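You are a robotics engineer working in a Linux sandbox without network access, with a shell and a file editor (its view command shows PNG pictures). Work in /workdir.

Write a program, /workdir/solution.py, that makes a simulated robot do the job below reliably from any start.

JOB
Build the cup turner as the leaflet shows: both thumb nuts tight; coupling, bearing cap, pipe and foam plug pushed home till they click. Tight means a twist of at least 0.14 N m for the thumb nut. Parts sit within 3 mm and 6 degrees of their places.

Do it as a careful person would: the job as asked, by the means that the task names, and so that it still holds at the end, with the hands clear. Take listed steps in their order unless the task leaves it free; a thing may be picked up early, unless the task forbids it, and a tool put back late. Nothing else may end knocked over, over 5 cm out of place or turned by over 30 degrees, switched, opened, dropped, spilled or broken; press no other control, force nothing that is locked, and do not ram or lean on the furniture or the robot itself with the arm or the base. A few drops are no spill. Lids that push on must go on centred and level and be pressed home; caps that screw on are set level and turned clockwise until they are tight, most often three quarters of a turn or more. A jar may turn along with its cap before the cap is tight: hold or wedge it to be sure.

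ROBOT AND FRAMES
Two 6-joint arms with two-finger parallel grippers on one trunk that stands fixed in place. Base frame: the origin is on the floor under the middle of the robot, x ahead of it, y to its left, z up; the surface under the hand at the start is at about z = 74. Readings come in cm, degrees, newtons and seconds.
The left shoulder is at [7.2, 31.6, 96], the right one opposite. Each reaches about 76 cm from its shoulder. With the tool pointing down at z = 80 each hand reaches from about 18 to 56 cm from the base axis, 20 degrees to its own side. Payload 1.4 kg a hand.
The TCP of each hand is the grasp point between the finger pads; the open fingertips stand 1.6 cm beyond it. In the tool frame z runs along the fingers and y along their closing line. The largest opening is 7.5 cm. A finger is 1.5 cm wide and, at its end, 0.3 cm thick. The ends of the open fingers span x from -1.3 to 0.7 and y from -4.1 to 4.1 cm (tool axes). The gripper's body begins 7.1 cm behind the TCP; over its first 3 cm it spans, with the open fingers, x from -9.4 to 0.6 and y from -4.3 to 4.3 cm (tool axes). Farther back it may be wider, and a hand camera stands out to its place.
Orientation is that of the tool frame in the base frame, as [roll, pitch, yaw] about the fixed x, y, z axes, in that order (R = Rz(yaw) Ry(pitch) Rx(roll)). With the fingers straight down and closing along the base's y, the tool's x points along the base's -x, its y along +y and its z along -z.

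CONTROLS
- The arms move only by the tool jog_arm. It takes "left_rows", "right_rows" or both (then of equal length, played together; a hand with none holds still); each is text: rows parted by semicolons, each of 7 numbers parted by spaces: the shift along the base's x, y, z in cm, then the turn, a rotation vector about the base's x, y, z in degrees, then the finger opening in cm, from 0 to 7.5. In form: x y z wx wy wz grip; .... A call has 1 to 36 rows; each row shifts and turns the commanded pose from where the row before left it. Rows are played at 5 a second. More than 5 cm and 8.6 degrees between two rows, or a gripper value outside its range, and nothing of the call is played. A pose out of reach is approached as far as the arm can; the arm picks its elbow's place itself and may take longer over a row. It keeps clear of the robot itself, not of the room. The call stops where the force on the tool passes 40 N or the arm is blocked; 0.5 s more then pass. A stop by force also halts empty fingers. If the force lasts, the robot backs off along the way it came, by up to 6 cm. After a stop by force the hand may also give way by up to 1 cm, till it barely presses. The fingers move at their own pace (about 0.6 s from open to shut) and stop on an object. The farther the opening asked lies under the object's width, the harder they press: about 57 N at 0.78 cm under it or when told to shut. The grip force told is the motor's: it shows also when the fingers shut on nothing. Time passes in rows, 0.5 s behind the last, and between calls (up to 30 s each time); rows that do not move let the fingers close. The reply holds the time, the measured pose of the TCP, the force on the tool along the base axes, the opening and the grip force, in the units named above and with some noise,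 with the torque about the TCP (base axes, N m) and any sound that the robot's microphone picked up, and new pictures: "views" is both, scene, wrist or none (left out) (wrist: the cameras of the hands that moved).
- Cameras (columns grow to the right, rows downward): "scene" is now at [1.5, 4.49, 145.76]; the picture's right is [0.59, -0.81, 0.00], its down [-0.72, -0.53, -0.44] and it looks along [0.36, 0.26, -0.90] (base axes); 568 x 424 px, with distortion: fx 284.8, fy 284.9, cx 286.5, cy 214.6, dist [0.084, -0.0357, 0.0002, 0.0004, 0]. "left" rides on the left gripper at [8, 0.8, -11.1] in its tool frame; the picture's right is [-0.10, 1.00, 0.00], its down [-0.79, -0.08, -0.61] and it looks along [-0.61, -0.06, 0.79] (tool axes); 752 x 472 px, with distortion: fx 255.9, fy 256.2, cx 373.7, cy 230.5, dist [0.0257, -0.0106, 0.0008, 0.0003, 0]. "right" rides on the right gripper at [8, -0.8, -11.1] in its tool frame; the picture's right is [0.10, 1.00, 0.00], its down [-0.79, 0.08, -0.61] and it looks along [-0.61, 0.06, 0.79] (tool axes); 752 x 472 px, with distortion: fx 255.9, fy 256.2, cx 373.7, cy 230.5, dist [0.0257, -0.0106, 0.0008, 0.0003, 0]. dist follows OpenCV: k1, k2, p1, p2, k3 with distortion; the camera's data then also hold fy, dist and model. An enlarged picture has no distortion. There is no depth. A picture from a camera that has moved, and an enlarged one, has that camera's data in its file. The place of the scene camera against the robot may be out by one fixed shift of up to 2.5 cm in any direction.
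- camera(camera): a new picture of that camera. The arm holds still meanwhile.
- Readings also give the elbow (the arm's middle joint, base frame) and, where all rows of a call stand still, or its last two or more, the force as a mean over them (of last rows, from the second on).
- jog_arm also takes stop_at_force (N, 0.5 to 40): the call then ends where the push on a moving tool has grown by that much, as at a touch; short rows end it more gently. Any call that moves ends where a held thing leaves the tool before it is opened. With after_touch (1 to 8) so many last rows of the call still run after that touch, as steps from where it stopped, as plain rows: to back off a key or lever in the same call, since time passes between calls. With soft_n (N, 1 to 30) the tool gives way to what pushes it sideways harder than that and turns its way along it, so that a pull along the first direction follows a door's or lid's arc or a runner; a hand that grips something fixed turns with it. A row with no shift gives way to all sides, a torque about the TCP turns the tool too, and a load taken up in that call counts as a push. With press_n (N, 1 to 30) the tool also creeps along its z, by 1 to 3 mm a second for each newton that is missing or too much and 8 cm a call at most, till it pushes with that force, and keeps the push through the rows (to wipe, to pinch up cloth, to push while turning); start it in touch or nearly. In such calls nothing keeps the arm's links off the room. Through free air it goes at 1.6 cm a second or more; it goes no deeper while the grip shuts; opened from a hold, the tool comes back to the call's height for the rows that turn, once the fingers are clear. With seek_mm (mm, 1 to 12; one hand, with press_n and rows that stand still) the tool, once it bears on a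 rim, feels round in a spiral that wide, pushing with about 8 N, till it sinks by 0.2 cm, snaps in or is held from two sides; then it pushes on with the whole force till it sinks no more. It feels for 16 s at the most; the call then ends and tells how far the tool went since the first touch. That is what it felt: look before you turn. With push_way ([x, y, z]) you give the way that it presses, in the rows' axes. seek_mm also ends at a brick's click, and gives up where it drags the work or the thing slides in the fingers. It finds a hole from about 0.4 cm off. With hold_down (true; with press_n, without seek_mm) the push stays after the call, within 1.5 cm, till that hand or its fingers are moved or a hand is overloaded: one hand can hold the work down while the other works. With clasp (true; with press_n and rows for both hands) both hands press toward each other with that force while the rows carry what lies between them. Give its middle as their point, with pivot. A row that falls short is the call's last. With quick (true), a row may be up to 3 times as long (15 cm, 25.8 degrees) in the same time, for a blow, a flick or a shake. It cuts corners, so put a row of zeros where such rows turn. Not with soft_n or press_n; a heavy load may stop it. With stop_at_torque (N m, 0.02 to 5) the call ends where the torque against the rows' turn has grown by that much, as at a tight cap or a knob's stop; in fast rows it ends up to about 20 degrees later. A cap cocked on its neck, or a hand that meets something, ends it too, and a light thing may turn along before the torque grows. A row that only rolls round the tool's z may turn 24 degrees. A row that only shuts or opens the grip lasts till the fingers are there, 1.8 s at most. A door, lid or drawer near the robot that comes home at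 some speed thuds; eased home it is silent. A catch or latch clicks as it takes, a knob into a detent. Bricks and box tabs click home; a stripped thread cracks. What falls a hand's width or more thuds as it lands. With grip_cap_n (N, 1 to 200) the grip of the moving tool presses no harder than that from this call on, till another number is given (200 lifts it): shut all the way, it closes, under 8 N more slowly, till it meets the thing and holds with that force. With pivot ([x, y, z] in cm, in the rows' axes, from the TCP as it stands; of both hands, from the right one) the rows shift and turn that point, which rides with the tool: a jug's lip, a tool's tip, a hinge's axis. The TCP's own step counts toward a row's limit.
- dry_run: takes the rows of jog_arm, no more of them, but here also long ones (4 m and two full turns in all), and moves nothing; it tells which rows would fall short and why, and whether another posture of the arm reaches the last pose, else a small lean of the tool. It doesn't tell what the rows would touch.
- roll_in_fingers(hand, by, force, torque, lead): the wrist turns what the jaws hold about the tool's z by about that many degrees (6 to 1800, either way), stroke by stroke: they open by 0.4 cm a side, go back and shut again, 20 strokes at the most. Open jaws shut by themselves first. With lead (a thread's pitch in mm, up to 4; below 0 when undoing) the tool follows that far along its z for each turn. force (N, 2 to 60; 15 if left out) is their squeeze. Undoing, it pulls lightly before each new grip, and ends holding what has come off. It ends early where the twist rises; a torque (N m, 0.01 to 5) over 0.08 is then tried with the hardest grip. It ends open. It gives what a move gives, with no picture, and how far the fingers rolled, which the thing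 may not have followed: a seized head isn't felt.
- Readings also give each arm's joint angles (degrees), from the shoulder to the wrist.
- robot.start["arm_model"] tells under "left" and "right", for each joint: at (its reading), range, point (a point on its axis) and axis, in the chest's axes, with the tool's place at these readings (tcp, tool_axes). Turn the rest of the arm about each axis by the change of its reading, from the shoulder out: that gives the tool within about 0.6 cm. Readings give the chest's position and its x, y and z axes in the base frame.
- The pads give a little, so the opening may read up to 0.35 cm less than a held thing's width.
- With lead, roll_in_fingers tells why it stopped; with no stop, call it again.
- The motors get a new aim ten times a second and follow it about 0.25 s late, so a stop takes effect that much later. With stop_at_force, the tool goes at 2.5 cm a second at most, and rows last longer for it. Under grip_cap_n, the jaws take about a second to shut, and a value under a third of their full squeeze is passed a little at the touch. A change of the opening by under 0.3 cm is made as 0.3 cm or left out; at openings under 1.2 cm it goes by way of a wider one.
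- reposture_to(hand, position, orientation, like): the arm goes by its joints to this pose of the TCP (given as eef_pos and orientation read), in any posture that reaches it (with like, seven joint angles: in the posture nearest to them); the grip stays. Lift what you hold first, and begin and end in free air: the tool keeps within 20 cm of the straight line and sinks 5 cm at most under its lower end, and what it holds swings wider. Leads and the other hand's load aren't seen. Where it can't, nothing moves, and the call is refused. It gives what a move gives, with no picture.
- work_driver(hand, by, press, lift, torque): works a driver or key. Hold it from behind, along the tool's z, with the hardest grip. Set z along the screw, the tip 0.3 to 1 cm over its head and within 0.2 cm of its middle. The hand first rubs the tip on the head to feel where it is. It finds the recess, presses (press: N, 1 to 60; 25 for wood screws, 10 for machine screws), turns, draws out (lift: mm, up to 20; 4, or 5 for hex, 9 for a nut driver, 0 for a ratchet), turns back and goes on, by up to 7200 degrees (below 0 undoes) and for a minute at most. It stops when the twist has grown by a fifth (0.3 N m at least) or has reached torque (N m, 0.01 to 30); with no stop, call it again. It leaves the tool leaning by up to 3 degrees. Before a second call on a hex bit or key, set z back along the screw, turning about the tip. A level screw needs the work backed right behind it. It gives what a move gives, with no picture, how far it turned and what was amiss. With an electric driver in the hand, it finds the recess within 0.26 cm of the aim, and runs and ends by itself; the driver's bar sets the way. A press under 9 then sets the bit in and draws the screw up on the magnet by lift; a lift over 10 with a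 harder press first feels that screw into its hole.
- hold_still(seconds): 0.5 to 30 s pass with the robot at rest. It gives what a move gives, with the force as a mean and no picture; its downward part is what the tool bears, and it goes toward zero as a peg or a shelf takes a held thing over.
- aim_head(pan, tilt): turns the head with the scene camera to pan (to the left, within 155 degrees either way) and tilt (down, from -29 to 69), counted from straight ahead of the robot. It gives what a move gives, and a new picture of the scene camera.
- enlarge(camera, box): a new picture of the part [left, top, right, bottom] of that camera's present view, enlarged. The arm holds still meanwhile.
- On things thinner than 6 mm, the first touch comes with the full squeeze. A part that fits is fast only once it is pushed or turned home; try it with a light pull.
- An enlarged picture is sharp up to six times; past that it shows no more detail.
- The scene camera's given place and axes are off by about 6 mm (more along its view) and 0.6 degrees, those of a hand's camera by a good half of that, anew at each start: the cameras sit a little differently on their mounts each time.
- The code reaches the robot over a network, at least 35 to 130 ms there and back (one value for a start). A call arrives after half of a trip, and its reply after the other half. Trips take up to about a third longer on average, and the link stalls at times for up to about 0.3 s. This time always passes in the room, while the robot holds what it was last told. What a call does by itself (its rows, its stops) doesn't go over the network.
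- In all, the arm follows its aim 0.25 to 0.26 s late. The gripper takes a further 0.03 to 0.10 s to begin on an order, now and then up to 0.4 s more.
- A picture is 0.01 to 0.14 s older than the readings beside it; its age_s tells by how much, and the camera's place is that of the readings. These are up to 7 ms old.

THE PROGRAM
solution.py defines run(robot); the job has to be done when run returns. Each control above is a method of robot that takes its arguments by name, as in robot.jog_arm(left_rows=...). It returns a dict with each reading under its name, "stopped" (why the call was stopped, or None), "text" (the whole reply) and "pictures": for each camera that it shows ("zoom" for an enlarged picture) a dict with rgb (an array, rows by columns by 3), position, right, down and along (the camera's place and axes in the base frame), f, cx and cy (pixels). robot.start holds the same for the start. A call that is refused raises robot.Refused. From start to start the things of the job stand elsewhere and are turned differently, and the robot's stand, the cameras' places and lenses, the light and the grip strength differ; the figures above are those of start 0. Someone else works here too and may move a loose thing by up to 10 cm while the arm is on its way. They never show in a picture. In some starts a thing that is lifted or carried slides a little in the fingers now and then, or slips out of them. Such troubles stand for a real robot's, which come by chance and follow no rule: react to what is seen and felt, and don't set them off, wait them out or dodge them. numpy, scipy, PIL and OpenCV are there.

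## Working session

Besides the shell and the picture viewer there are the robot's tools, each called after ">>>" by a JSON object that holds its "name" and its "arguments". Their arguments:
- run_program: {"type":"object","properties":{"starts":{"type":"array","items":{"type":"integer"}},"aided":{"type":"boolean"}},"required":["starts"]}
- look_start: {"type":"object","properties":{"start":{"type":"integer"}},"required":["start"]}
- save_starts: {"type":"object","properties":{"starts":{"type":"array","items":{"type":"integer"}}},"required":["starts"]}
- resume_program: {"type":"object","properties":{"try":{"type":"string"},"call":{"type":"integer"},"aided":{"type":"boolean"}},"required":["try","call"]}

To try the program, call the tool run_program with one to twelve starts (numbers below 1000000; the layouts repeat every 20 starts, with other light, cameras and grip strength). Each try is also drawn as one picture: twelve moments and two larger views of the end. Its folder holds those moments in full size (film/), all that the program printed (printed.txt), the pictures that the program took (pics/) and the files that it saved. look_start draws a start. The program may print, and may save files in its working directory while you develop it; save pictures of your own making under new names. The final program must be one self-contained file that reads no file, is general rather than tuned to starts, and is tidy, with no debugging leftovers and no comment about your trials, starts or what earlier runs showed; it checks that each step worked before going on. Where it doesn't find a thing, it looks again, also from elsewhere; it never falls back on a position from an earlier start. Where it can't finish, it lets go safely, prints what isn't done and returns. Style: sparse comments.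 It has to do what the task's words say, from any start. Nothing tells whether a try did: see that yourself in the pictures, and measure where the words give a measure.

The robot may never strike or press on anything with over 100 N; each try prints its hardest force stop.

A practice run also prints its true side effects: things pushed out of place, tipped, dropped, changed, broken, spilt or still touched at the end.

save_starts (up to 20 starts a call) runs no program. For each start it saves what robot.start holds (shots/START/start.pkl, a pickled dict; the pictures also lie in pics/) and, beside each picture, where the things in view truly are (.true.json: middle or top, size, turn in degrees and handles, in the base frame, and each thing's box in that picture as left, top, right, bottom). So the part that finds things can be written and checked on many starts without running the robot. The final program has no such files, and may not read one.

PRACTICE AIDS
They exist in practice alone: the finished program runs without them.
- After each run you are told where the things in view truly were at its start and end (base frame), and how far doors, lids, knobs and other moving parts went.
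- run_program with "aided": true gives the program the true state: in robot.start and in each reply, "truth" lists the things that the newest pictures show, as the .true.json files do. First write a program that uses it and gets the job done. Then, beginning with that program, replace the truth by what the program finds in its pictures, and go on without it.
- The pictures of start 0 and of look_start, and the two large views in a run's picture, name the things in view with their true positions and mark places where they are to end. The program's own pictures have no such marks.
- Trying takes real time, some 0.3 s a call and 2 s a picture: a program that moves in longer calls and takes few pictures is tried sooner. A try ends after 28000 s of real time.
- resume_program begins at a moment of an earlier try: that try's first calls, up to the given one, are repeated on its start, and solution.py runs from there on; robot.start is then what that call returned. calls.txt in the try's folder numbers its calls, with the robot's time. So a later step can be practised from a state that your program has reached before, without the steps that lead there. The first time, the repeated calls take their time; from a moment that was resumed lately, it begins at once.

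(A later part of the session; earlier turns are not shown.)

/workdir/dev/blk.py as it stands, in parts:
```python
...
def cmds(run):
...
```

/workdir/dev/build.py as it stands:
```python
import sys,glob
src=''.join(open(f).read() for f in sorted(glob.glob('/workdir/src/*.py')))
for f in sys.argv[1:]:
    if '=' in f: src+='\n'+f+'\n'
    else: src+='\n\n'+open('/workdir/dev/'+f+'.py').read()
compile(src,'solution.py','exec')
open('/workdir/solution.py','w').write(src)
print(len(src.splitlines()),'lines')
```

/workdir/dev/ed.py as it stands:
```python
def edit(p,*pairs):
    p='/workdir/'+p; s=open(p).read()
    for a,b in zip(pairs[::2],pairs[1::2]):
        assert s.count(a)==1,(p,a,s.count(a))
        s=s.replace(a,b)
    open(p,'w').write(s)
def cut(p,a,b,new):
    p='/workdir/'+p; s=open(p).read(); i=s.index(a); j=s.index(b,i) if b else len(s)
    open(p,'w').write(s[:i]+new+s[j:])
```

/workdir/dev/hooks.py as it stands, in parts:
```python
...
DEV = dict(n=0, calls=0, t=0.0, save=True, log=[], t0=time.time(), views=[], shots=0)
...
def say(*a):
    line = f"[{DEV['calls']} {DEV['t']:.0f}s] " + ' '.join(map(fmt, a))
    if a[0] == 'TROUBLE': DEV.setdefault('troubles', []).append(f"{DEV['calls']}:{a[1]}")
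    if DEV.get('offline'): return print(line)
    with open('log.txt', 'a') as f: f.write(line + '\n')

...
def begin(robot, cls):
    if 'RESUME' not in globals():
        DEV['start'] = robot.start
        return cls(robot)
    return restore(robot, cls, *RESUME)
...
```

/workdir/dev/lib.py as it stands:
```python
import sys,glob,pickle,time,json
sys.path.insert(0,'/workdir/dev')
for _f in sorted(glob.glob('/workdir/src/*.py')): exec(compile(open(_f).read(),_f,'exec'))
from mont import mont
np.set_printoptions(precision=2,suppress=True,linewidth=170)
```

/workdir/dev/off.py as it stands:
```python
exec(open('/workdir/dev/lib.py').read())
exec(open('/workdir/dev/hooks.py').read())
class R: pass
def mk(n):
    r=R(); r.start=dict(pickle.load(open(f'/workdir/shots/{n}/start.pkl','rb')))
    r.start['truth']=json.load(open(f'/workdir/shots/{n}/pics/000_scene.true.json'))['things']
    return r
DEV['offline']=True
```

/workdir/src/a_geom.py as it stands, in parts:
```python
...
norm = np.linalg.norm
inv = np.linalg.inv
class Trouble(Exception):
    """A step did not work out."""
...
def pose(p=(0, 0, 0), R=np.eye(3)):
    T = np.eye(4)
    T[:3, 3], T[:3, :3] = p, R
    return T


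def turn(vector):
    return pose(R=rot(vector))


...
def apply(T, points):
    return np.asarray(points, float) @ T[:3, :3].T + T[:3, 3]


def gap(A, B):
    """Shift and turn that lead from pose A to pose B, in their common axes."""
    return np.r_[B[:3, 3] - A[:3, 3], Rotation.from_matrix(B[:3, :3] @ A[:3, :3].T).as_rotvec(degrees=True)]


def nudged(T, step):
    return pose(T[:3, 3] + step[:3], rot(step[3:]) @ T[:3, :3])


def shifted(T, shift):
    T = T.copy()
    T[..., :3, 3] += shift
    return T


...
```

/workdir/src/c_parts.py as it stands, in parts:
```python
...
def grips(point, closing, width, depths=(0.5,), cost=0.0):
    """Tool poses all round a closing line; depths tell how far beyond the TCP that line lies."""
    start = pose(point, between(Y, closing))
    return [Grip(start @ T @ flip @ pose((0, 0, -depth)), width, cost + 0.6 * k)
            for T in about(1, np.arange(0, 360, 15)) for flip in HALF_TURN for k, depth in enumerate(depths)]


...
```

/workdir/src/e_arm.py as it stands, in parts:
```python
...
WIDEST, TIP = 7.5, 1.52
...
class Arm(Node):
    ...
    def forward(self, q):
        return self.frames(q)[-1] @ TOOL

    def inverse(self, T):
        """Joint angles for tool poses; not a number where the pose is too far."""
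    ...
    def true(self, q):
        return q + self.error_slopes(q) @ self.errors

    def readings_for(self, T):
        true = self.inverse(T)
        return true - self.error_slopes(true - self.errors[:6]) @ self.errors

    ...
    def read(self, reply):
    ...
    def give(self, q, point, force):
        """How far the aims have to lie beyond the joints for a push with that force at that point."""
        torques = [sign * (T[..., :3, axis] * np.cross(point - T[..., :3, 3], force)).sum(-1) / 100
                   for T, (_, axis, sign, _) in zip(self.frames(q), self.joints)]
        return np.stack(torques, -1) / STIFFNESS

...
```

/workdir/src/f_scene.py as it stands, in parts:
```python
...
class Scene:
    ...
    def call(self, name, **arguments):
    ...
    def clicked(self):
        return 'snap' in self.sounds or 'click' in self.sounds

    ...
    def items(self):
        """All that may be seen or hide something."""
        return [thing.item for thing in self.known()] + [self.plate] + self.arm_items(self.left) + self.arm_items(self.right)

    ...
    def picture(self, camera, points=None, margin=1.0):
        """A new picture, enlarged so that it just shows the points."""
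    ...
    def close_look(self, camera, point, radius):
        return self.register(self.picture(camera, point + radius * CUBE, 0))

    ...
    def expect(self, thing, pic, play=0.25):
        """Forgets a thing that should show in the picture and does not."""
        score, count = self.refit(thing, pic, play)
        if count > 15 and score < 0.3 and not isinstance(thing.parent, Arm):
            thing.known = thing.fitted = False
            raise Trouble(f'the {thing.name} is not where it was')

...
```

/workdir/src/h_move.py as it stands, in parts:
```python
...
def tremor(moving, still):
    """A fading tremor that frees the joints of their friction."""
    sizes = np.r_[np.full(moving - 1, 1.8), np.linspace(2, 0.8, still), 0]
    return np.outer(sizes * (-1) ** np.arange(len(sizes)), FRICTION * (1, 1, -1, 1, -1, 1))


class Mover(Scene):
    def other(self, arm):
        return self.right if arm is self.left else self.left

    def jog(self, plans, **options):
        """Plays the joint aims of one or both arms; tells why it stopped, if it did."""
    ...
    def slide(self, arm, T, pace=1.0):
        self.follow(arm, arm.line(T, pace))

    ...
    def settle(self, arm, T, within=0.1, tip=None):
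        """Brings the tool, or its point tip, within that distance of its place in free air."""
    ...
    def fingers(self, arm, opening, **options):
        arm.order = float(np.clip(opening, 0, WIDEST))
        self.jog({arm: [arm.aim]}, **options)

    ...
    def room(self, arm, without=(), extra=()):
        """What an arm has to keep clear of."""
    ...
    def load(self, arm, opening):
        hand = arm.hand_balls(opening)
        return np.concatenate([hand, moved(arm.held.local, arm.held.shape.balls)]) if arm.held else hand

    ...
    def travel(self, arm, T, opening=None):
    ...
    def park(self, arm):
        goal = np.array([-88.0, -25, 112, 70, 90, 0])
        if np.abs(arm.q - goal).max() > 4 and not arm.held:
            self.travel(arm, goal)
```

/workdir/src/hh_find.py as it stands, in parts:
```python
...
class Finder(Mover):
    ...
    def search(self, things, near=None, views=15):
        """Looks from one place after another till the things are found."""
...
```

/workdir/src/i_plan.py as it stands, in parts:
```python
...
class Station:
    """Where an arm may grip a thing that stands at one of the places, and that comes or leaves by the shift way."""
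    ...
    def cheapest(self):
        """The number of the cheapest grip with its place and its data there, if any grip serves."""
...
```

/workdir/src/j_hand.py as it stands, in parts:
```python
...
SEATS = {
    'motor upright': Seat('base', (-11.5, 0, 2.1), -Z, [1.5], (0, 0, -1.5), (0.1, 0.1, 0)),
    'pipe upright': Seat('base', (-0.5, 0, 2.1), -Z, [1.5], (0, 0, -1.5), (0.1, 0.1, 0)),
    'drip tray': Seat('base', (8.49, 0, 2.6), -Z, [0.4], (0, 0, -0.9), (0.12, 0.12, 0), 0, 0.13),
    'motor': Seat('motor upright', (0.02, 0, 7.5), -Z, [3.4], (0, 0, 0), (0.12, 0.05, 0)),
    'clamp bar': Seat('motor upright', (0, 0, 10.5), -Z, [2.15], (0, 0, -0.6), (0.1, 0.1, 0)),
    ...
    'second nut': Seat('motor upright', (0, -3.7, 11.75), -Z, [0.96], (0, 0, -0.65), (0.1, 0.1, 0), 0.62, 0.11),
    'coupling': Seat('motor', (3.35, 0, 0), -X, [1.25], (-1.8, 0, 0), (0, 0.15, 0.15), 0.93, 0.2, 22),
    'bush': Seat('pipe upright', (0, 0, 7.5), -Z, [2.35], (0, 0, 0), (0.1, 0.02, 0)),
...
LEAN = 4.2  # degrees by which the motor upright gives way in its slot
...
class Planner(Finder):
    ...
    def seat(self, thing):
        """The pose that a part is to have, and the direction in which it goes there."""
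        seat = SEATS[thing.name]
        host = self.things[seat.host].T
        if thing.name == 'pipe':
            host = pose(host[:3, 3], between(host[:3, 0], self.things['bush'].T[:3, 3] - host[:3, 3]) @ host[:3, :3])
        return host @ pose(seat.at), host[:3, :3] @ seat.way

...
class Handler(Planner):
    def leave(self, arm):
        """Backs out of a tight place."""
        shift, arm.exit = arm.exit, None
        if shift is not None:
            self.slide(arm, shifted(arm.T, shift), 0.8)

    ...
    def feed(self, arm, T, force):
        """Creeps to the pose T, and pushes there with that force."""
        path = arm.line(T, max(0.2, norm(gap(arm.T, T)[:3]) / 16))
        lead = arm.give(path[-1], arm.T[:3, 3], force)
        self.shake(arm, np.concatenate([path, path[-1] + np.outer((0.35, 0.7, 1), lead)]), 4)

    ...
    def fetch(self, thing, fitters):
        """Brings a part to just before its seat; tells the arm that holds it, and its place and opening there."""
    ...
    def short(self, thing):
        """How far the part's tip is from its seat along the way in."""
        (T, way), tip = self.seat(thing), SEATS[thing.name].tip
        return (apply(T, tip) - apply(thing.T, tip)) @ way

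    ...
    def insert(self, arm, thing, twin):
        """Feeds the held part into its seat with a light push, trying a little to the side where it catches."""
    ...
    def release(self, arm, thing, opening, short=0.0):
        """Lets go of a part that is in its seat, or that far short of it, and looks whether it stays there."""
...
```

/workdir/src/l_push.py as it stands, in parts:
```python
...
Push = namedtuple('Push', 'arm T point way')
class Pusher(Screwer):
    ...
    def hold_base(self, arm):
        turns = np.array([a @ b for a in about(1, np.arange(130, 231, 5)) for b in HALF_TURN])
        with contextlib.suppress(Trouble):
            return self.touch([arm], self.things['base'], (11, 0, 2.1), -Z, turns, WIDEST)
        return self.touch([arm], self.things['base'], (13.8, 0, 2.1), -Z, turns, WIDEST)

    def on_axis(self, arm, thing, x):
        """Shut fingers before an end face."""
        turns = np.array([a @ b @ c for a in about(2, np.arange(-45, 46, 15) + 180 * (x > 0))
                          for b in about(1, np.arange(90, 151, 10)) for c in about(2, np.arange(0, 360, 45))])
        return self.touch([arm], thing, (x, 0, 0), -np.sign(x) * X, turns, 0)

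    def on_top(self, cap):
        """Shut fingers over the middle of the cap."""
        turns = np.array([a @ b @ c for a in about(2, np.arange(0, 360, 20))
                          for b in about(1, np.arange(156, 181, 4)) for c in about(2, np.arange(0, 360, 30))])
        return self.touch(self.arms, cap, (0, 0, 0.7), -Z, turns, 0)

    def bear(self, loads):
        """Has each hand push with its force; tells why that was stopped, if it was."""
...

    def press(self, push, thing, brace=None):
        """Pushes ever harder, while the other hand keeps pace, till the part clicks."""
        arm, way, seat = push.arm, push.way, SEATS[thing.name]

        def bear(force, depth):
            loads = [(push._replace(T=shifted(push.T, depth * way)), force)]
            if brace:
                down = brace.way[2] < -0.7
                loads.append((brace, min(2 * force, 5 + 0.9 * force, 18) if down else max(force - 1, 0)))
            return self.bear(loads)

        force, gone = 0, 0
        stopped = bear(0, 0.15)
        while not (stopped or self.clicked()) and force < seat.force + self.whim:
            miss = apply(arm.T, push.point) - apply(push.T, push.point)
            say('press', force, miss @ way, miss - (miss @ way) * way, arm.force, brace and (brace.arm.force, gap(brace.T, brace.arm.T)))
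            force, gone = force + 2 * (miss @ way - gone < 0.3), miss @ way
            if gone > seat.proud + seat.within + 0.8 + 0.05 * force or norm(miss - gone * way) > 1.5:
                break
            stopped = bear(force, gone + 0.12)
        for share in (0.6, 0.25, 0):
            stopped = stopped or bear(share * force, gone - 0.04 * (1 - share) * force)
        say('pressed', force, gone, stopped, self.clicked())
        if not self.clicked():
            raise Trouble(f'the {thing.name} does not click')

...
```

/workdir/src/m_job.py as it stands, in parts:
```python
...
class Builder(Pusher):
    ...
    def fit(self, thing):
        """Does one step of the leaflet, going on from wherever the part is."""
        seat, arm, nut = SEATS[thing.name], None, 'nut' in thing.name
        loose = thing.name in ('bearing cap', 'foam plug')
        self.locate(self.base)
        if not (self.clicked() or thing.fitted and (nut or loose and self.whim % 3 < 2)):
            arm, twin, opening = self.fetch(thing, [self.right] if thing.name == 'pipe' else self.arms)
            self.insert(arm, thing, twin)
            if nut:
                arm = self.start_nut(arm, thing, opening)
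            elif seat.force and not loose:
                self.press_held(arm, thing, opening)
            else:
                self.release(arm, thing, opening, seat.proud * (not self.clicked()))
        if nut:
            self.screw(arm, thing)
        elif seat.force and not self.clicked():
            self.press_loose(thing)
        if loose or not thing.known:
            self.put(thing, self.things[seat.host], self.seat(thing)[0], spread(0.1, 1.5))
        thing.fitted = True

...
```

```bash
cd /workdir; export OMP_NUM_THREADS=1; cat > dev/blk2.py <<'E'
exec(open('/workdir/dev/blk.py').read().split("if __name__")[0])
run=sys.argv[1]; a,b=map(int,sys.argv[2:4])
off=int(sys.argv[4]) if len(sys.argv)>4 else 0
for i,stop,info,r,k in cmds(run):
    if a<=i+off<=b: print(i+off,(stop or '')[8:60],{s:'%.1fcm %.0fdeg n%d'%v[:3]+str(v[3]) for s,v in info.items()})
E
python dev/blk2.py 042_start22 430 434; python dev/blk2.py 042_start36 463 467;  python dev/blk2.py 042_start31 377 380; python dev/blk2.py 042_start29 486 489; python dev/blk2.py 042_start29 502 505; python dev/blk2.py 042_start22 533 537;  python dev/blk2.py 042_start28 509 512; python dev/blk2.py 042_start28 414 417
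```

```text
430  {'left': '1.2cm 3deg n5[0.3, 6.8, -1.6]', 'right': '5.1cm 10deg n5[2.0, -4.1, 0.3]'}
431  {'left': '1.5cm 3deg n5[-0.1, 8.6, -0.1]', 'right': '6.5cm 13deg n5[3.3, -4.4, 2.1]'}
432  {'left': '1.8cm 4deg n5[-0.1, 9.9, -1.3]', 'right': '7.9cm 17deg n5[-3.2, -13.9, 0.0]'}
433 in row 5 (right hand): the arm was blocked; the comm {'left': '2.2cm 4deg n5[-0.1, 9.9, -1.3]', 'right': '9.3cm 19deg n5[-3.2, -13.9, 0.0]'}
434  {'left': '2.2cm 4deg n7[1.7, 12.8, -3.4]', 'right': '9.2cm 20deg n7[-3.6, -18.7, -2.2]'}
463  {'left': '1.1cm 2deg n5[-0.8, 4.0, -0.1]', 'right': '4.0cm 9deg n5[1.9, -2.9, 1.2]'}
464  {'left': '1.5cm 3deg n5[-0.8, 6.0, -0.6]', 'right': '5.5cm 12deg n5[-1.4, -8.7, 0.5]'}
465  {'left': '2.0cm 4deg n5[2.4, 8.9, -0.7]', 'right': '7.0cm 15deg n5[-3.2, -13.0, -0.8]'}
466 in row 5 (right hand): the arm was blocked; the comm {'left': '2.5cm 5deg n5[2.4, 8.9, -0.7]', 'right': '8.7cm 18deg n5[-3.2, -13.0, -0.8]'}
467 in row 7 (right hand): the arm was blocked; the comm {'left': '3.1cm 6deg n7[0.5, -0.4, 0.1]', 'right': '9.9cm 21deg n7[-1.1, -0.3, 0.0]'}
377  {'left': '1.6cm 4deg n5[-0.9, 10.4, -2.0]', 'right': '7.8cm 16deg n5[4.9, -4.1, 3.4]'}
378  {'left': '1.8cm 4deg n5[0.0, 12.2, -1.7]', 'right': '9.2cm 19deg n5[1.3, -9.6, -0.6]'}
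379  {'left': '2.2cm 5deg n5[-0.1, 13.3, -1.3]', 'right': '10.4cm 22deg n5[2.7, -10.3, 0.1]'}
380 in row 5 (right hand): the arm was blocked; the comm {'left': '2.5cm 6deg n5[-0.1, 13.3, -1.3]', 'right': '11.8cm 25deg n5[2.7, -10.3, 0.1]'}
486  {'left': '3.7cm 8deg n5[1.2, -9.3, 4.5]', 'right': '11.4cm 18deg n5[0.6, -0.8, 17.9]'}
487  {'left': '3.9cm 9deg n5[3.4, -11.6, 5.2]', 'right': '11.4cm 18deg n5[1.4, -0.5, 18.3]'}
488  {'left': '4.7cm 11deg n5[0.8, -13.2, 4.6]', 'right': '12.9cm 21deg n5[-0.6, -1.0, 20.4]'}
489 in row 5 (right hand): the arm was blocked (hand on  {'left': '5.7cm 13deg n5[0.8, -13.2, 4.6]', 'right': '14.4cm 23deg n5[-0.6, -1.0, 20.4]'}
502  {'left': '3.0cm 5deg n5[3.1, -11.6, 6.7]', 'right': '9.9cm 14deg n5[3.6, 2.6, 19.3]'}
503  {'left': '3.9cm 7deg n5[2.1, -14.6, 7.2]', 'right': '11.3cm 16deg n5[1.6, 0.9, 21.0]'}
504  {'left': '4.8cm 9deg n5[3.1, -15.5, 8.7]', 'right': '12.8cm 19deg n5[2.7, 2.8, 23.9]'}
505 in row 5 (right hand): the arm was blocked (hand on  {'left': '5.7cm 11deg n5[3.1, -15.5, 8.7]', 'right': '14.4cm 22deg n5[2.7, 2.8, 23.9]'}
533  {'right': '10.6cm 19deg n5[-0.3, 1.0, 21.5]'}
534  {'right': '11.6cm 20deg n5[-1.1, -1.3, 25.0]'}
535  {'right': '12.2cm 22deg n5[-1.5, -1.8, 25.8]'}
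536  {'right': '12.5cm 21deg n5[-2.6, -2.2, 25.7]'}
537 in row 2 (right hand): the arm was blocked (hand on  {'right': '12.7cm 22deg n5[-2.6, -2.2, 25.7]'}
509  {'right': '12.3cm 17deg n5[-1.1, 0.3, 21.8]'}
510  {'right': '13.6cm 18deg n5[-0.4, -0.6, 24.6]'}
511  {'right': '14.5cm 20deg n5[-1.1, 0.4, 27.4]'}
512 in row 5 (right hand): the arm was blocked (hand on  {'right': '15.7cm 22deg n5[-1.1, 0.4, 27.4]'}
414  {'left': '3.6cm 8deg n5[0.7, 12.2, 0.0]', 'right': '12.2cm 25deg n5[-1.5, -18.7, 5.0]'}
415  {'left': '4.1cm 9deg n5[-0.2, 15.6, -0.1]', 'right': '13.6cm 28deg n5[-3.5, -23.3, 6.4]'}
416  {'left': '4.5cm 9deg n5[0.9, 19.7, -0.9]', 'right': '15.0cm 32deg n5[-5.5, -28.0, 6.4]'}
417 in row 2 (right hand): the force on the tool passed  {'left': '4.8cm 10deg n5[0.9, 19.7, -0.9]', 'right': '16.9cm 36deg n5[-5.5, -28.0, 6.4]'}
```

```bash
cd /workdir; export OMP_NUM_THREADS=1; cat > dev/blk3.py <<'E'
exec(open('/workdir/dev/off.py').read())
import re
def rp(r,s): return pose(r[s+'_eef_pos'],Rotation.from_euler('xyz',r[s+'_orientation'],degrees=True).as_matrix())
S=Scene(mk(0)); A={'left':S.left,'right':S.right}
def go(run,first=None):
    L=pickle.load(open(f'/workdir/runs/{run}/log.pkl','rb')); st=pickle.load(open(f'/workdir/runs/{run}/start.pkl','rb'))
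    C={s:rp(st,s) for s in A}; prev=st; t=0; laststop=False
    for i,(n,k,r) in enumerate(L):
        if n!='jog_arm':
            t=r.get('t',t); continue
        m=re.search(r'row (\d+)',r['stopped'] or '')
        for s in C:
            if s+'_rows' in k:
                rows=[list(map(float,x.split())) for x in k[s+'_rows'].split(';')]
                for x in rows[:int(m[1]) if m else None]: C[s]=nudged(C[s],np.array(x[:6]))
                M=rp(prev if m else r,s); g=gap(M,C[s]); dq=A[s].inverse(C[s])-A[s].inverse(M)
                mine=bool(m) and s in r['stopped'] and 'blocked' in r['stopped']
                if (mine or norm(g[:3])>8.5 and not m) and not laststop:
                    yield mine,run,i+1,s[0],norm(g[:3]),norm(g[3:]),dq,(m[1] if m else '-'),len(rows),r['t']-t,norm(gap(rp(prev,s),rp(r,s))[:3]),'outside' in (r['stopped'] or ''),bool(k.get('left_rows') and k.get('right_rows'))
                if m: C[s]=rp(r,s)
        prev=r; t=r['t']; laststop=bool(m)
rows=[x for d in sorted(glob.glob('/workdir/runs/04[12]_*')) for x in go(d.split('/')[-1])]
np.set_printoptions(precision=0,suppress=True)
for x in rows:
    if x[0]: print('B',x[1][-7:],*x[2:4],'%.1f %.0f'%x[4:6],x[6],x[7],x[8],'%.1fs'%x[9],x[11],x[12])
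free=[x for x in rows if not x[0]]
print(len(free))
for j in range(6):
    x=max(free,key=lambda x:abs(x[6][j])); print('F',j,x[1][-7:],*x[2:4],'%.1f %.0f'%x[4:6],x[6],x[8],'%.1fs moved %.2f'%x[9:11])
for x in sorted(free,key=lambda x:x[10])[:8]: print('S',x[1][-7:],*x[2:4],'%.1f %.0f'%x[4:6],x[6],x[8],'%.1fs moved %.2f'%x[9:11])
E
python dev/blk3.py
```

```text
B start16 383 r 8.8 17 [  3.   0.  -3. -12.  -6.   0.] 5 5 2.0s False True
B start16 479 r 15.7 27 [ -2.  12.   7.   7. -10.  -1.] 3 5 1.1s False False
B start16 512 r 14.7 27 [-0.  7.  8. 11. -5. -1.] 5 5 2.1s True False
B start20 378 r 14.7 22 [ 0. 10.  6.  5.  1.  0.] 5 5 2.1s True True
B start20 403 r 13.8 20 [-0.  8.  8.  4.  1.  0.] 5 5 1.6s True True
B start22 433 r 9.3 19 [  3.   3.  -9. -12.  -6.   0.] 5 5 2.2s False True
B start22 537 r 12.7 22 [-2.  9.  7.  4. -7. -2.] 2 5 1.1s True False
B start22 552 r 11.2 19 [-1.  9.  5.  4. -5. -1.] 5 5 2.1s True False
B start22 554 r 12.7 20 [-1. 10.  7.  3. -5. -0.] 3 5 1.0s True False
B start22 571 r 10.9 17 [-0.  9.  6.  2. -5. -0.] 5 5 1.5s True False
B start22 573 r 12.3 19 [-0. 10.  6.  2. -6.  0.] 3 5 1.0s True False
B start22 605 r 8.3 12 [ 0.  5.  6.  1. -2.  1.] 1 3 0.7s True False
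B start22 620 r 11.4 19 [-0.  9.  5.  4. -4.  0.] 3 5 1.1s True False
B start22 622 r 12.2 19 [-0. 10.  6.  3. -5.  0.] 3 5 1.0s True False
B start22 624 r 13.1 21 [-1. 10.  8.  2. -5. -0.] 3 5 1.0s True False
B start22 640 r 11.0 17 [-0.  9.  6.  2. -4.  0.] 3 5 1.1s True False
B start22 642 r 11.8 18 [-0. 10.  6.  1. -5.  0.] 3 5 1.1s True False
B start22 699 r 11.7 19 [ 0. 10.  6.  4. -3.  0.] 3 5 1.1s True False
B start22 714 r 11.0 17 [-0.  9.  7.  2. -3. -0.] 5 5 1.6s True False
B start22 716 r 12.3 19 [-0. 10.  7.  2. -4.  0.] 3 5 1.1s True False
B start22 770 r 11.3 17 [-0.  9.  6.  1. -2.  0.] 3 5 1.1s True False
B start22 786 r 10.2 14 [-0.  8.  7. -1. -1. -0.] 5 5 1.6s True False
B start22 788 r 12.0 16 [ 0.  9.  9. -3. -2.  1.] 1 5 0.7s True False
B start26 438 r 16.1 26 [ 0. 11.  6.  9.  1.  2.] 3 5 1.1s True True
B start26 454 r 15.3 25 [ 0. 10.  7.  8.  1.  1.] 3 5 1.0s True True
B start28 512 r 15.7 22 [  0.   6.  17.  -4. -11.  -1.] 5 5 1.8s True False
B start28 527 r 14.3 22 [  0.  10.   5.   3. -12.   1.] 1 5 0.8s True False
B start28 529 r 14.8 22 [  0.   9.   9.   0. -12.   1.] 3 5 1.1s True False
B start28 547 r 14.4 22 [  0.  11.   6.   3. -11.   0.] 3 5 1.2s True False
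B start29 489 r 14.4 23 [ 1. 10.  4.  8.  8.  1.] 5 5 2.2s True True
B start29 505 r 14.4 22 [-0.  8.  7.  6.  5. -1.] 5 5 1.7s True True
B start29 522 r 14.2 21 [-0.  8.  7.  6.  5. -1.] 5 5 2.1s True True
B start29 554 r 14.0 21 [-1.  8.  7.  4.  5.  1.] 5 5 1.7s True True
B start29 570 r 14.2 21 [-0.  8.  7.  6.  6. -1.] 5 5 2.1s True True
B start29 588 r 14.2 21 [-0.  8.  7.  5.  5. -1.] 5 5 2.1s True True
B start29 624 r 13.2 21 [-0.  7.  6.  7.  7. -0.] 5 5 2.1s True True
B start29 639 r 13.6 20 [-0.  7.  8.  4.  6.  0.] 5 5 2.1s True True
B start29 657 r 15.1 22 [0. 9. 8. 5. 6. 0.] 3 5 1.1s True True
B start29 693 r 12.8 19 [-0.  6.  8.  5.  6. -1.] 5 5 2.1s True True
B start29 708 r 12.9 19 [-0.  7.  8.  4.  6. -0.] 5 5 2.3s True True
B start29 725 r 11.8 18 [-0.  5.  7.  5.  5. -1.] 5 5 2.1s True True
B start31 380 r 11.8 25 [  4.   0.  -4. -19.  -7.   1.] 5 5 2.0s False True
B start36 466 r 8.7 18 [  3.  -1.   0. -15.  -6.  -0.] 5 5 2.1s False True
266
F 0 start25 401 l 9.6 26 [-5.  2.  2. -3. 25. -1.] 5 1.6s moved 0.16
F 1 start31 609 r 15.3 30 [ -2.  28. -18.  19.  -8.  -2.] 5 1.5s moved 0.17
F 2 start28 510 r 13.6 18 [ 0.  2. 19. -6. -9. -1.] 5 1.8s moved 0.16
F 3 start28 416 r 15.0 32 [  4.   2.  -5. -24. -13.   1.] 5 1.6s moved 0.12
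F 4 start25 419 l 10.5 28 [-5.  2.  2. -8. 27. -2.] 5 1.6s moved 0.24
F 5 start25 599 l 10.1 20 [  3.   5.  -1. -21.  -7.   4.] 22 7.7s moved 10.69
S start31 491 r 12.7 24 [-1. 11.  4.  8. -8. -1.] 5 0.8s moved 0.00
S start31 587 r 15.5 29 [ -1.  27. -16.  16.  -9.  -2.] 5 0.8s moved 0.00
S start31 490 r 11.9 22 [-1. 10.  4.  7. -8. -1.] 5 0.7s moved 0.01
S start31 512 r 13.0 24 [-1. 15. -1.  8. -9. -1.] 5 0.7s moved 0.01
S start31 567 r 15.2 29 [-1. 18. -1. 11. -8. -2.] 5 0.7s moved 0.01
S start31 605 r 12.3 25 [ -1.  20. -11.  15.  -6.  -2.] 5 1.6s moved 0.01
S start31 511 r 12.2 22 [-1. 13.  1.  6. -9. -1.] 5 0.8s moved 0.02
S start25 587 r 12.9 22 [-0.  9.  5.  8.  1.  0.] 5 1.7s moved 0.02
```

```bash
cd /workdir; cat > dev/t9.py <<'E'
def main(robot):
    s = begin(robot, Builder)
    s.park(s.left)
    for label, rows in (('1 row', np.zeros((1, 6))), ('5 still', np.zeros((5, 6))), ('tremor 4', tremor(1, 4)), ('tremor 2', tremor(1, 2)), ('12 still', np.zeros((12, 6)))):
        p = s.hold_base(s.right); arm = p.arm; out = []
        for force in (0, 4, 8, 12, 14, 16, 18, 20, 22, 24, 26, 28, 30):
            q = arm.readings_for(p.T); t = DEV['t']
            st = s.jog({arm: q + arm.give(q, apply(p.T, p.point), force * p.way) + rows})
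            out.append(f'{force}:{arm.force[2]:.0f}/{norm(gap(arm.T, arm.forward(arm.true(arm.aim)))[:3]):.0f}/{DEV["t"] - t:.1f}' + (st[8:60] if st else ''))
            if st: break
        print(label, ' '.join(out))
        if not st:
            for force in (20, 10, 0): s.jog({arm: q + arm.give(q, apply(p.T, p.point), force * p.way) + rows[:3]})
        s.leave(arm)
E
python dev/build.py hooks t9 "RESUME=('042_start29',459)" MAXT=3 MAXS=2400
```

```text
2857 lines
```

>>> {"name": "resume_program", "arguments": {"try": "042_start29", "call": 459}}

```text
start 29: the program ran to its end; ended at 1284 s after 77 calls; force stops 0; side effects: ct drip is still touched; picture: runs/044_start29/film.png
truly, at the start (base frame, cm): turner base middle [39.4, 25.4, 75.0], turned -79.0 degrees; motor upright middle [36.2, 64.4, 81.0], turned -88.0 degrees; pipe upright middle [36.4, 57.4, 80.0], turned -88.0 degrees; drip tray middle [25.9, -4.9, 76.7], turned -92.0 degrees; geared motor middle [36.8, 49.3, 79.0], turned 97.0 degrees; clamp bar middle [19.3, 64.8, 76.4], turned -170.0 degrees; bearing bush middle [35.7, -13.6, 77.6], turned 176.0 degrees; thumb nut middle [25.3, 65.3, 76.4], turned 6.0 degrees; thumb nut middle [34.3, 43.5, 75.1], turned 2.0 degrees; shaft coupling middle [35.9, -6.6, 77.1], turned 89.0 degrees; bearing cap middle [46.4, 57.7, 74.6], turned -143.0 degrees; banded pipe middle [43.9, -5.3, 76.8], turned 176.0 degrees; green foam plug middle [36.1, 1.6, 78.6], turned -92.0 degrees; motor parts board middle [30.5, 56.2, 75.4], turned -88.0 degrees; pipe parts board middle [34.4, -5.1, 75.0], turned -92.0 degrees; purple t-shirt middle [35.1, -44.0, 76.8], its own corners (two of the hem, then the upper outer ends) [[33.3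, -50.3, 74.2], [42.0, -47.4, 74.2], [44.7, -44.4, 74.1], [26.9, -48.4, 74.1]], the middle of its top edge [37.2, -34.0, 74.2], 20% lying open
truly, at the end (base frame, cm): turner base middle [39.4, 25.4, 75.0], turned -79.0 degrees; motor upright middle [37.2, 36.7, 81.3], turned -79.0 degrees; pipe upright middle [39.3, 25.9, 80.3], turned -79.0 degrees; drip tray middle [40.9, 17.0, 76.8], turned -79.0 degrees; geared motor middle [37.3, 35.9, 83.6], turned -23.0 degrees; clamp bar middle [37.1, 36.8, 86.6], turned 101.0 degrees; bearing bush middle [35.7, -13.6, 77.6], turned 177.0 degrees; thumb nut middle [33.5, 36.0, 87.8], turned -61.0 degrees; thumb nut middle [40.8, 37.4, 87.8], turned 158.0 degrees; shaft coupling middle [35.9, -6.6, 77.1], turned 89.0 degrees; bearing cap middle [46.4, 57.7, 74.6], turned -143.0 degrees; banded pipe middle [43.9, -5.3, 76.8], turned 177.0 degrees; green foam plug middle [36.1, 1.6, 78.6], turned -92.0 degrees; pipe parts board middle [34.4, -5.1, 75.0], turned -92.0 degrees; cup turner leaflet middle [63.3, 31.4, 87.3], turned -79.0 degrees; motor parts board middle [30.5, 56.2, 75.4], turned -88.0 degrees
1 row 0:2/0/0.8 4:6/3/0.8 8:9/5/0.8 12:14/8/0.8 14:15/9/0.8 16:17/10/0.8 18:18/12/0.8 20:21/13/0.8 22:23/14/0.8 24:3/0/1.3in row 1 (right hand): the arm was blocked (hand on 
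5 still 0:0/1/1.6 4:5/3/1.6 8:8/5/1.6 12:11/8/1.6 14:14/9/1.6 16:17/10/1.6 18:19/11/1.6 20:20/12/1.6 22:21/13/1.6 24:24/15/1.6 26:2/0/2.1in row 5 (right hand): the arm was blocked (hand on 
tremor 4 0:0/0/1.6 4:3/3/1.6 8:8/5/1.6 12:12/8/1.6 14:14/9/1.6 16:17/10/1.6 18:18/11/1.6 20:20/13/1.6 22:21/14/1.8 24:23/15/1.6 26:1/0/2.2in row 5 (right hand): the arm was blocked (hand on 
tremor 2 0:1/0/1.3 4:6/3/1.2 8:8/5/1.2 12:12/8/1.2 14:16/9/1.2 16:17/10/1.2 18:18/11/1.2 20:21/12/1.2 22:24/14/1.2 24:25/15/1.2 26:2/0/1.7in row 3 (right hand): the arm was blocked (hand on 
12 still 0:0/1/3.0 4:4/3/3.1 8:8/5/2.9 12:13/8/3.1 14:15/9/3.0 16:16/10/3.0 18:19/11/3.0 20:20/12/3.0 22:23/13/3.2 24:24/14/3.0 26:27/16/3.0 28:3/0/1.3in row 3 (right hand): the arm was blocked (hand on 
done 119s real, cpu 8
```

```bash
cd /workdir; cat > dev/t9.py <<'E'
def tr(s, cam):
    r = s.robot.camera(camera=cam)
    t = r.get('truth') or s.call('hold_still', seconds=0.5).get('truth')
    d = {x['name']: x for x in t}; b = s.base.T; out = []
    for n in ('shaft coupling', 'geared motor', 'motor upright', 'clamp bar', 'turner base'):
        if n in d: out.append(f"{n.split()[-1]} {apply(inv(b), np.array(d[n]['centre']))} t{d[n].get('tilt')}")
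    if 'shaft coupling' in d and not DEV.get('shown'): DEV['shown'] = 1; say(d['shaft coupling'])
    return ' '.join(out)
def main(robot):
    s = begin(robot, Builder); th = s.things['coupling']; s.sounds = ''; s.whim = 0
    arm, twin, opening = s.fetch(th, s.arms)
    say('before', tr(s, arm.side))
    s.insert(arm, th, twin)
    say('fed', tr(s, arm.side))
    brace = s.brace(arm)
    tilt = turn(-LEAN * s.seat(th)[0][:3, 1]); tip = apply(th.T, SEATS[th.name].tip)
    T = pose(tip) @ tilt @ pose(-tip) @ arm.T; way = tilt[:3, :3] @ s.seat(th)[1]
    say('tool', arm.T[:3, :3].T, th.local)
    def go(force, up=0, pitch=0):
        gone = gap(T, arm.T)[:3] @ way; c = th.T[:3, 3]
        U = pose(c) @ turn(-pitch * s.seat(th)[0][:3, 1]) @ pose(-c) @ shifted(T, (gone + 0.12) * way + up * Z)
        st = s.bear([(Push(arm, U, th.local[:3, 3], way), force), (brace, min(2 * force, 5 + 0.9 * force, 15))])
        say('F', force, up, pitch, gap(T, arm.T)[:3] @ way, arm.force, brace.arm.force[2], st or '', s.sounds, tr(s, arm.side))
        return st or s.clicked()
    for a in [(0,), (3,), (5,), (7,), (9,), (11,), (13,), (15,), (17,), (17, 0.3), (17, 0.6), (17, 0.9), (17, 1.3), (17, 0.6, 4), (17, 0.6, 8), (17, 0.6, -4), (19, 0.6), (21, 0.6)]:
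        if go(*a): break
    for f in (10, 4, 0): go(f)
E
python dev/build.py hooks t9 "RESUME=('042_start29',459)" MAXT=3 MAXS=2400
```

```text
2870 lines
```

>>> {"name": "resume_program", "arguments": {"try": "042_start29", "call": 459, "aided": true}}

```text
start 29: the program ran to its end; ended at 1242 s after 56 calls; force stops 0; side effects: ct base is still touched; ct coupling is still touched; picture: runs/045_start29/film.png
truly, at the start (base frame, cm): turner base middle [39.4, 25.4, 75.0], turned -79.0 degrees; motor upright middle [36.2, 64.4, 81.0], turned -88.0 degrees; pipe upright middle [36.4, 57.4, 80.0], turned -88.0 degrees; drip tray middle [25.9, -4.9, 76.7], turned -92.0 degrees; geared motor middle [36.8, 49.3, 79.0], turned 97.0 degrees; clamp bar middle [19.3, 64.8, 76.4], turned -170.0 degrees; bearing bush middle [35.7, -13.6, 77.6], turned 176.0 degrees; thumb nut middle [25.3, 65.3, 76.4], turned 6.0 degrees; thumb nut middle [34.3, 43.5, 75.1], turned 2.0 degrees; shaft coupling middle [35.9, -6.6, 77.1], turned 89.0 degrees; bearing cap middle [46.4, 57.7, 74.6], turned -143.0 degrees; banded pipe middle [43.9, -5.3, 76.8], turned 176.0 degrees; green foam plug middle [36.1, 1.6, 78.6], turned -92.0 degrees; motor parts board middle [30.5, 56.2, 75.4], turned -88.0 degrees; pipe parts board middle [34.4, -5.1, 75.0], turned -92.0 degrees; purple t-shirt middle [35.1, -44.0, 76.8], its own corners (two of the hem, then the upper outer ends) [[33.3, -50.3, 74.2], [42.0, -47.4, 74.2], [44.7, -44.4, 74.1], [26.9, -48.4, 74.1]], the middle of its top edge [37.2, -34.0, 74.2], 20% lying open
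truly, at the end (base frame, cm): turner base middle [38.7, 28.8, 75.0], turned -78.0 degrees; motor upright middle [36.3, 40.6, 81.5], turned -77.0 degrees; pipe upright middle [38.7, 29.3, 80.3], turned -78.0 degrees; drip tray middle [40.6, 20.5, 76.6], turned -78.0 degrees; geared motor middle [36.5, 40.1, 83.8], turned -93.0 degrees; clamp bar middle [36.3, 41.2, 86.7], turned 103.0 degrees; bearing bush middle [35.6, -13.6, 77.6], turned 178.0 degrees; thumb nut middle [32.7, 40.4, 88.1], turned -59.0 degrees; thumb nut middle [40.0, 42.0, 87.9], turned 160.0 degrees; shaft coupling middle [37.1, 37.0, 84.1], turned -84.0 degrees; bearing cap middle [46.4, 57.7, 74.6], turned -143.0 degrees; banded pipe middle [43.9, -5.3, 76.8], turned -179.0 degrees; green foam plug middle [36.0, 1.6, 78.7], turned 4.0 degrees; pipe parts board middle [34.4, -5.1, 75.0], turned -92.0 degrees; motor parts board middle [30.5, 56.3, 75.4], turned -87.0 degrees; cup turner leaflet middle [63.3, 31.4, 87.3], turned -79.0 degrees
done 147s real, cpu 13
```

```bash
cd /workdir; grep -v " pic[0-9]* \|refit\|again" runs/045_start29/log.txt | cut -c1-260 | sed 's/  */ /g' | tail -40
```

```text
[459 0s] resumed [ 0.02 0.09 -0.06 -0.03 -0. 0.02]
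[459 0s] resumed [ 0.03 -0.03 0.04 -0.01 0.01 0.03]
[459 0s] ways coupling target (8 14) ((7.49 left False))
[469 1170s] gripped coupling 2.70 2.59 [ 0.03 0.09 -0.11 0.25 0.02 0.04]
[470 1172s] lifted [ 0.2 -0.1 -0.5] [-0.05 0.12 0.76 0.3 0.11 -0.1 ]
[471 1173s] ways coupling target (1 0) ((5.09 left False))
[473 1182s] hold [ 0.06 0. -0.04 0.01 -0.18 -0.24] 0.00
[473 1182s] {'name': 'shaft coupling', 'centre': [38.4, 30.1, 84.3], 'size': [2.6, 2.6, 3.6], 'yaw': -73.0, 'tilt': 89, 'foot_top_z': [83.0, 85.7]}
[473 1182s] before coupling [-4.16 -0.41 10.87] t89 motor [-10.06 -0.26 10.14] t90 upright [-10.85 -0.16 7.84] t0 bar [-11. -0.32 13.14] t0 base [ 0.7 -0.26 1.6 ] t0
[478 1196s] try 0 [0. 0. 0.] 1.51
[479 1199s] fed 0.25 [-1.5 -2.7 -0.1] [ 0.25 -0.02 0.28]
[479 1199s] fed coupling [-6.99 -0.31 10.35] t90 motor [-10.46 -0.27 10.23] t86 upright [-11.15 -0.18 7.92] t4 bar [-11.6 -0.28 13.12] t4 base [ 0.81 -0.32 1.6 ] t0
[479 1199s] touch right 6.32 [-0.14 0.56 -0.82] [ 0.16 -0.8 -0.58]
[483 1214s] tool [[-0.19 0.98 0. ]
 [ 0.98 0.19 -0.01]
 [-0.01 -0. -1. ]] [[-1. 0.01 0.03 0.24]
 [ 0.01 1. 0. 0.01]
 [-0.03 0. -1. 1.13]
 [ 0. 0. 0. 1. ]]
[484 1216s] F 0 0 0 -0.31 [ 1.3 -1.4 -0.7] 0.20 coupling [-6.86 -0.37 10.47] t85 motor [-10.51 -0.2 10.25] t87 upright [-11.13 -0.23 7.95] t3 bar [-11.56 -0.33 13.15] t3 base [ 0.73 -0.29 1.6 ] t0
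[485 1217s] F 3 0 0 -0.05 [-0.1 -2.4 -0.6] 5.40 coupling [-7.06 -0.32 10.47] t86 motor [-10.53 -0.3 10.25] t86 upright [-11.23 -0.21 7.95] t4 bar [-11.66 -0.31 13.15] t4 base [ 0.73 -0.29 1.6 ] t0
[486 1219s] F 5 0 0 0.18 [ 1.8 -4.3 2.3] 9.30 coupling [-7.26 -0.28 10.46] t86 motor [-10.73 -0.26 10.25] t85 upright [-11.32 -0.19 7.95] t5 bar [-11.88 -0.37 13.14] t5 base [ 0.73 -0.29 1.6 ] t0
[487 1221s] F 7 0 0 0.66 [ 1.6 -6.4 0.2] 11.60 coupling [-7.67 -0.3 10.46] t87 motor [-10.82 -0.23 10.25] t84 upright [-11.42 -0.17 7.95] t6 bar [-12.07 -0.33 13.14] t6 base [ 0.73 -0.29 1.6 ] t0
[488 1223s] F 9 0 0 0.94 [ 2.4 -9. 1.1] 13.40 coupling [-7.86 -0.26 10.56] t87 motor [-10.92 -0.21 10.25] t84 upright [-11.52 -0.15 7.95] t6 bar [-12.27 -0.29 13.14] t6 base [ 0.73 -0.29 1.6 ] t0
[489 1224s] F 11 0 0 1.21 [ 1.4 -11.7 2.7] 15.20 coupling [-8.08 -0.31 10.56] t86 motor [-11.12 -0.17 10.25] t83 upright [-11.62 -0.13 7.95] t7 bar [-12.37 -0.26 13.14] t7 base [ 0.73 -0.29 1.6 ] t0
[490 1226s] F 13 0 0 1.39 [ -0.6 -14. 2.6] 15.90 coupling [-8.18 -0.29 10.66] t86 motor [-11.22 -0.15 10.35] t82 upright [-11.62 -0.13 7.95] t8 bar [-12.46 -0.24 13.14] t8 base [ 0.63 -0.27 1.6 ] t0
[491 1228s] F 15 0 0 1.55 [ 2.2 -16.1 4.7] 14.50 coupling [-8.28 -0.27 10.66] t86 motor [-11.31 -0.13 10.35] t82 upright [-11.72 -0.11 8.05] t8 bar [-12.56 -0.22 13.14] t8 base [ 0.63 -0.27 1.6 ] t0
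[492 1230s] F 17 0 0 2.08 [ 2.8 -16.7 6.6] 14.70 coupling [-8.79 -0.27 10.66] t87 motor [-11.84 -0.22 10.35] t81 upright [-12.25 -0.2 8.04] t9 bar [-13.07 -0.22 13.24] t9 base [ 0.22 -0.29 1.6 ] t0
[493 1231s] F 17 0.30 0 3.34 [ 2.2 -13.1 4.6] 14.80 coupling [-10.12 -0.29 10.75] t87 motor [-13.08 -0.27 10.44] t81 upright [-13.58 -0.22 8.14] t9 bar [-14.41 -0.24 13.23] t9 base [-1.12 -0.31 1.59] t0
[494 1233s] F 17 0.60 0 4.20 [ 3.8 -13.2 3.2] 13.40 coupling [-11.02 -0.2 10.75] t87 motor [-13.98 -0.18 10.44] t81 upright [-14.31 -0.27 8.13] t9 bar [-15.33 -0.25 13.23] t9 base [-1.82 -0.26 1.59] t0
[495 1235s] jog_arm stopped in row 5 (right hand): the arm was blocked (hand on something outside); the commanded pose is now the measured one
[495 1235s] F 17 0.90 0 3.98 [-0.7 -1.3 -2.8] -1.00 stopped in row 5 (right hand): the arm was blocked (hand on something outside); the commanded pose is now the measured one coupling [-11.04 -0.3 10.75] t84 motor [-14.2 -0.23 10.43] t85 upright [-14.72
[496 1238s] jog_arm stopped in row 7 (right hand): the arm was blocked (hand on something outside); the commanded pose is now the measured one
[496 1238s] F 10 0 0 3.78 [-0.2 0.6 -3.8] 0.00 stopped in row 7 (right hand): the arm was blocked (hand on something outside); the commanded pose is now the measured one coupling [-10.94 -0.32 10.65] t85 motor [-14.1 -0.25 10.33] t86 upright [-14.72 -0
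[497 1240s] F 4 0 0 4.28 [ 1.4 -5. 4.2] 8.60 coupling [-11.34 -0.23 10.65] t87 motor [-14.41 -0.29 10.33] t84 upright [-14.91 -0.24 8.03] t7 bar [-15.64 -0.28 13.23] t7 base [-2.75 -0.27 1.58] t0
[498 1242s] F 0 0 0 4.10 [ 1.2 -4.1 4.3] 0.90 coupling [-11.14 -0.28 10.65] t86 motor [-14.3 -0.21 10.33] t85 upright [-14.82 -0.26 8.03] t6 bar [-15.43 -0.23 13.23] t6 base [-2.75 -0.27 1.58] t0
```

```bash
cd /workdir; cat > /tmp/e1.py <<'E'
exec(open('/workdir/dev/ed.py').read())
cut('src/l_push.py',"    def press(self",None,'''    def press(self, push, thing, most, brace=None):
        """Pushes ever harder, while the other hand keeps pace, till the part clicks or that force is reached."""
        arm, way, seat = push.arm, push.way, SEATS[thing.name]

        def bear(force, depth):
            loads = [(push._replace(T=shifted(push.T, depth * way)), force)]
            if brace:
                loads.append((brace, min(2 * force, 5 + 0.9 * force) if brace.way[2] < -0.7 else max(force - 1, 0)))
            return self.bear(loads)

        force, gone = 0, 0
        stopped = bear(0, 0.15)
        while not (stopped or self.clicked()) and force < most:
            miss = apply(arm.T, push.point) - apply(push.T, push.point)
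            say('press', force, miss @ way, miss - (miss @ way) * way, arm.force, brace and (brace.arm.force, gap(brace.T, brace.arm.T)))
            force, gone = force + 2 * (miss @ way - gone < 0.3), miss @ way
            if gone > seat.proud + seat.within + 0.8 + 0.05 * force or norm(miss - gone * way) > 1.5:
                break
            stopped = bear(force, gone + 0.12)
        for share in (0.6, 0.25, 0):
            stopped = stopped or bear(share * force, gone - 0.04 * (1 - share) * force)
        say('pressed', force, gone, stopped, self.clicked())

    def brace(self, arm):
        """Sets the other hand so that the work stays put under this arm's push along the pipe."""
        if arm is self.right:
            return self.on_axis(self.left, self.things['motor'], -1.7)
        return self.hold_base(self.right)

    def press_held(self, arm, thing, opening):
        """Pushes the pipe home, or the coupling so far onto the shaft that it stays there."""
        seat, half_way = SEATS[thing.name], thing.name == 'coupling'
        if not self.clicked():
            brace, tilt = self.brace(arm), turn(-LEAN * half_way * self.seat(thing)[0][:3, 1])
            tip = apply(thing.T, seat.tip)
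            T = pose(tip) @ tilt @ pose(-tip) @ arm.T
            push = Push(arm, T, thing.local[:3, 3], tilt[:3, :3] @ self.seat(thing)[1])
            self.press(push, thing, seat.force + self.whim, brace)
        self.leave(self.other(arm))
        if not (half_way or self.clicked()):
            raise Trouble(f'the {thing.name} does not click')
        self.release(arm, thing, opening, 0.55 * (not self.clicked()))

    def squeeze_home(self, coupling):
        """Squeezes the motor and the coupling between the fingers of one hand."""
        upright, width = self.things['motor upright'], 6.35 + max(self.short(coupling), 0.3)
        holds = grips((width / 2 - 1.2, 0, 7.5), X, min(width, 7), (0,))
        options = [(Station(arm, holds, upright.T[None], 2 * Z, self.room(arm, (coupling, self.other(arm))),
                            (0.3,)).cheapest()[2], arm) for arm in self.arms]
        grip, arm = min(options, key=lambda option: option[0].cost)
        if grip.T is None:
            raise Trouble('no hand can span the motor and the coupling')

        def at(height, back):
            return upright.T @ pose((2.55 - back - grip.T[0, 3], 0, 0)) @ grip.T @ pose(-height * Z)

        self.park(self.other(arm))
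        self.travel(arm, at(7, 0.6), WIDEST)
        self.expect(coupling, self.picture(arm.side))
        arm.exit = -7 * arm.T[:3, 2]
        self.slide(arm, at(4.8, 0.6))
        self.close_look(arm.side, apply(upright.T, (2, 0, 7.5)), 4)
        self.settle(arm, at(3.5, 0.5), 0.15)
        self.settle(arm, at(3.4, 0), 0.1)
        self.feed(arm, at(0, 0), 0 * Z)
        say('spanned', arm.side, grip.cost, width, gap(at(0, 0), arm.T), arm.force)
        if norm(gap(at(0, 0), arm.T)[:3]) < 0.8:
            self.slide(arm, at(0, 0.55), 0.3)
            for force in (24, 36, 200):
                if not self.clicked():
                    self.fingers(arm, 0, grip_cap_n=force)
                    self.jog({arm: [arm.aim] * 3})
                    say('squeezed', force, arm.opening, arm.force, self.sounds)
        self.fingers(arm, WIDEST, grip_cap_n=200)

    def press_loose(self, thing):
        """Pushes a part home that stands before its seat by itself."""
        most = SEATS[thing.name].force + self.whim
        if thing.name == 'coupling':
            self.squeeze_home(thing)
        elif thing.name == 'bearing cap':
            self.press(self.on_top(thing), thing, most)
        else:
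            self.park(self.left)
            self.press(self.on_axis(self.right, thing, 2.8), thing, most, self.brace(self.right))
        for arm in self.arms[::-1]:
            self.leave(arm)
        if not self.clicked():
            raise Trouble(f'the {thing.name} does not click')
''')
edit('src/j_hand.py',"0.93, 0.2, 22)","0.93, 0.2, 10)")
edit('src/m_job.py','''        loose = thing.name in ('bearing cap', 'foam plug')
''','''        loose = seat.force and thing.name != 'pipe'
''','''            elif seat.force and not loose:
''','''            elif thing.name in ('coupling', 'pipe'):
''')
E
python /tmp/e1.py; python dev/build.py hooks t8 "RESUME=('042_start29',459)" MAXT=2 MAXS=2400
```

```text
2894 lines
```

>>> {"name": "resume_program", "arguments": {"try": "042_start29", "call": 459}}

```text
start 29: the program ran to its end; ended at 1721 s after 259 calls; force stops 0; side effects: none; picture: runs/046_start29/film.png
truly, at the start (base frame, cm): turner base middle [39.4, 25.4, 75.0], turned -79.0 degrees; motor upright middle [36.2, 64.4, 81.0], turned -88.0 degrees; pipe upright middle [36.4, 57.4, 80.0], turned -88.0 degrees; drip tray middle [25.9, -4.9, 76.7], turned -92.0 degrees; geared motor middle [36.8, 49.3, 79.0], turned 97.0 degrees; clamp bar middle [19.3, 64.8, 76.4], turned -170.0 degrees; bearing bush middle [35.7, -13.6, 77.6], turned 176.0 degrees; thumb nut middle [25.3, 65.3, 76.4], turned 6.0 degrees; thumb nut middle [34.3, 43.5, 75.1], turned 2.0 degrees; shaft coupling middle [35.9, -6.6, 77.1], turned 89.0 degrees; bearing cap middle [46.4, 57.7, 74.6], turned -143.0 degrees; banded pipe middle [43.9, -5.3, 76.8], turned 176.0 degrees; green foam plug middle [36.1, 1.6, 78.6], turned -92.0 degrees; motor parts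 board middle [30.5, 56.2, 75.4], turned -88.0 degrees; pipe parts board middle [34.4, -5.1, 75.0], turned -92.0 degrees; purple t-shirt middle [35.1, -44.0, 76.8], its own corners (two of the hem, then the upper outer ends) [[33.3, -50.3, 74.2], [42.0, -47.4, 74.2], [44.7, -44.4, 74.1], [26.9, -48.4, 74.1]], the middle of its top edge [37.2, -34.0, 74.2], 20% lying open
truly, at the end (base frame, cm): turner base middle [39.4, 25.4, 75.0], turned -79.0 degrees; motor upright middle [37.1, 36.7, 81.3], turned -79.0 degrees; pipe upright middle [39.2, 25.9, 80.3], turned -79.0 degrees; drip tray middle [41.1, 17.0, 76.6], turned -79.0 degrees; geared motor middle [37.3, 35.9, 83.6], turned 51.0 degrees; clamp bar middle [37.1, 36.8, 86.6], turned 101.0 degrees; bearing bush middle [39.2, 26.0, 83.6], turned -169.0 degrees; thumb nut middle [33.5, 36.0, 87.8], turned -61.0 degrees; thumb nut middle [40.8, 37.4, 87.8], turned 159.0 degrees; shaft coupling middle [37.8, 33.4, 83.6], turned 92.0 degrees; bearing cap middle [39.2, 25.9, 85.8], turned 101.0 degrees; banded pipe middle [43.9, -5.3, 76.9], turned -178.0 degrees; green foam plug middle [36.1, 1.6, 78.7], turned 28.0 degrees; cup turner leaflet middle [63.3, 31.4, 87.3], turned -79.0 degrees; motor parts board middle [30.5, 56.2, 75.4], turned -88.0 degrees; pipe parts board middle [34.4, -5.1, 75.0], turned -92.0 degrees
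t=1721 done: 9 troubles: ['643:the bearing cap does not click', '665:the bearing cap does not click', '718:the bearing cap does not click']
ll
    if len(DEV.get('troubles', [])) > globals().get('MAXT', 3) or DEV['t'] > globals().get('MAXS', 2500): raise RuntimeError('dev stop')
                                                                                                          ^^^^^^^^^^^^^^^^^^^^^^^^^^^^^^
RuntimeError: dev stop

done 621s real, cpu 83
```

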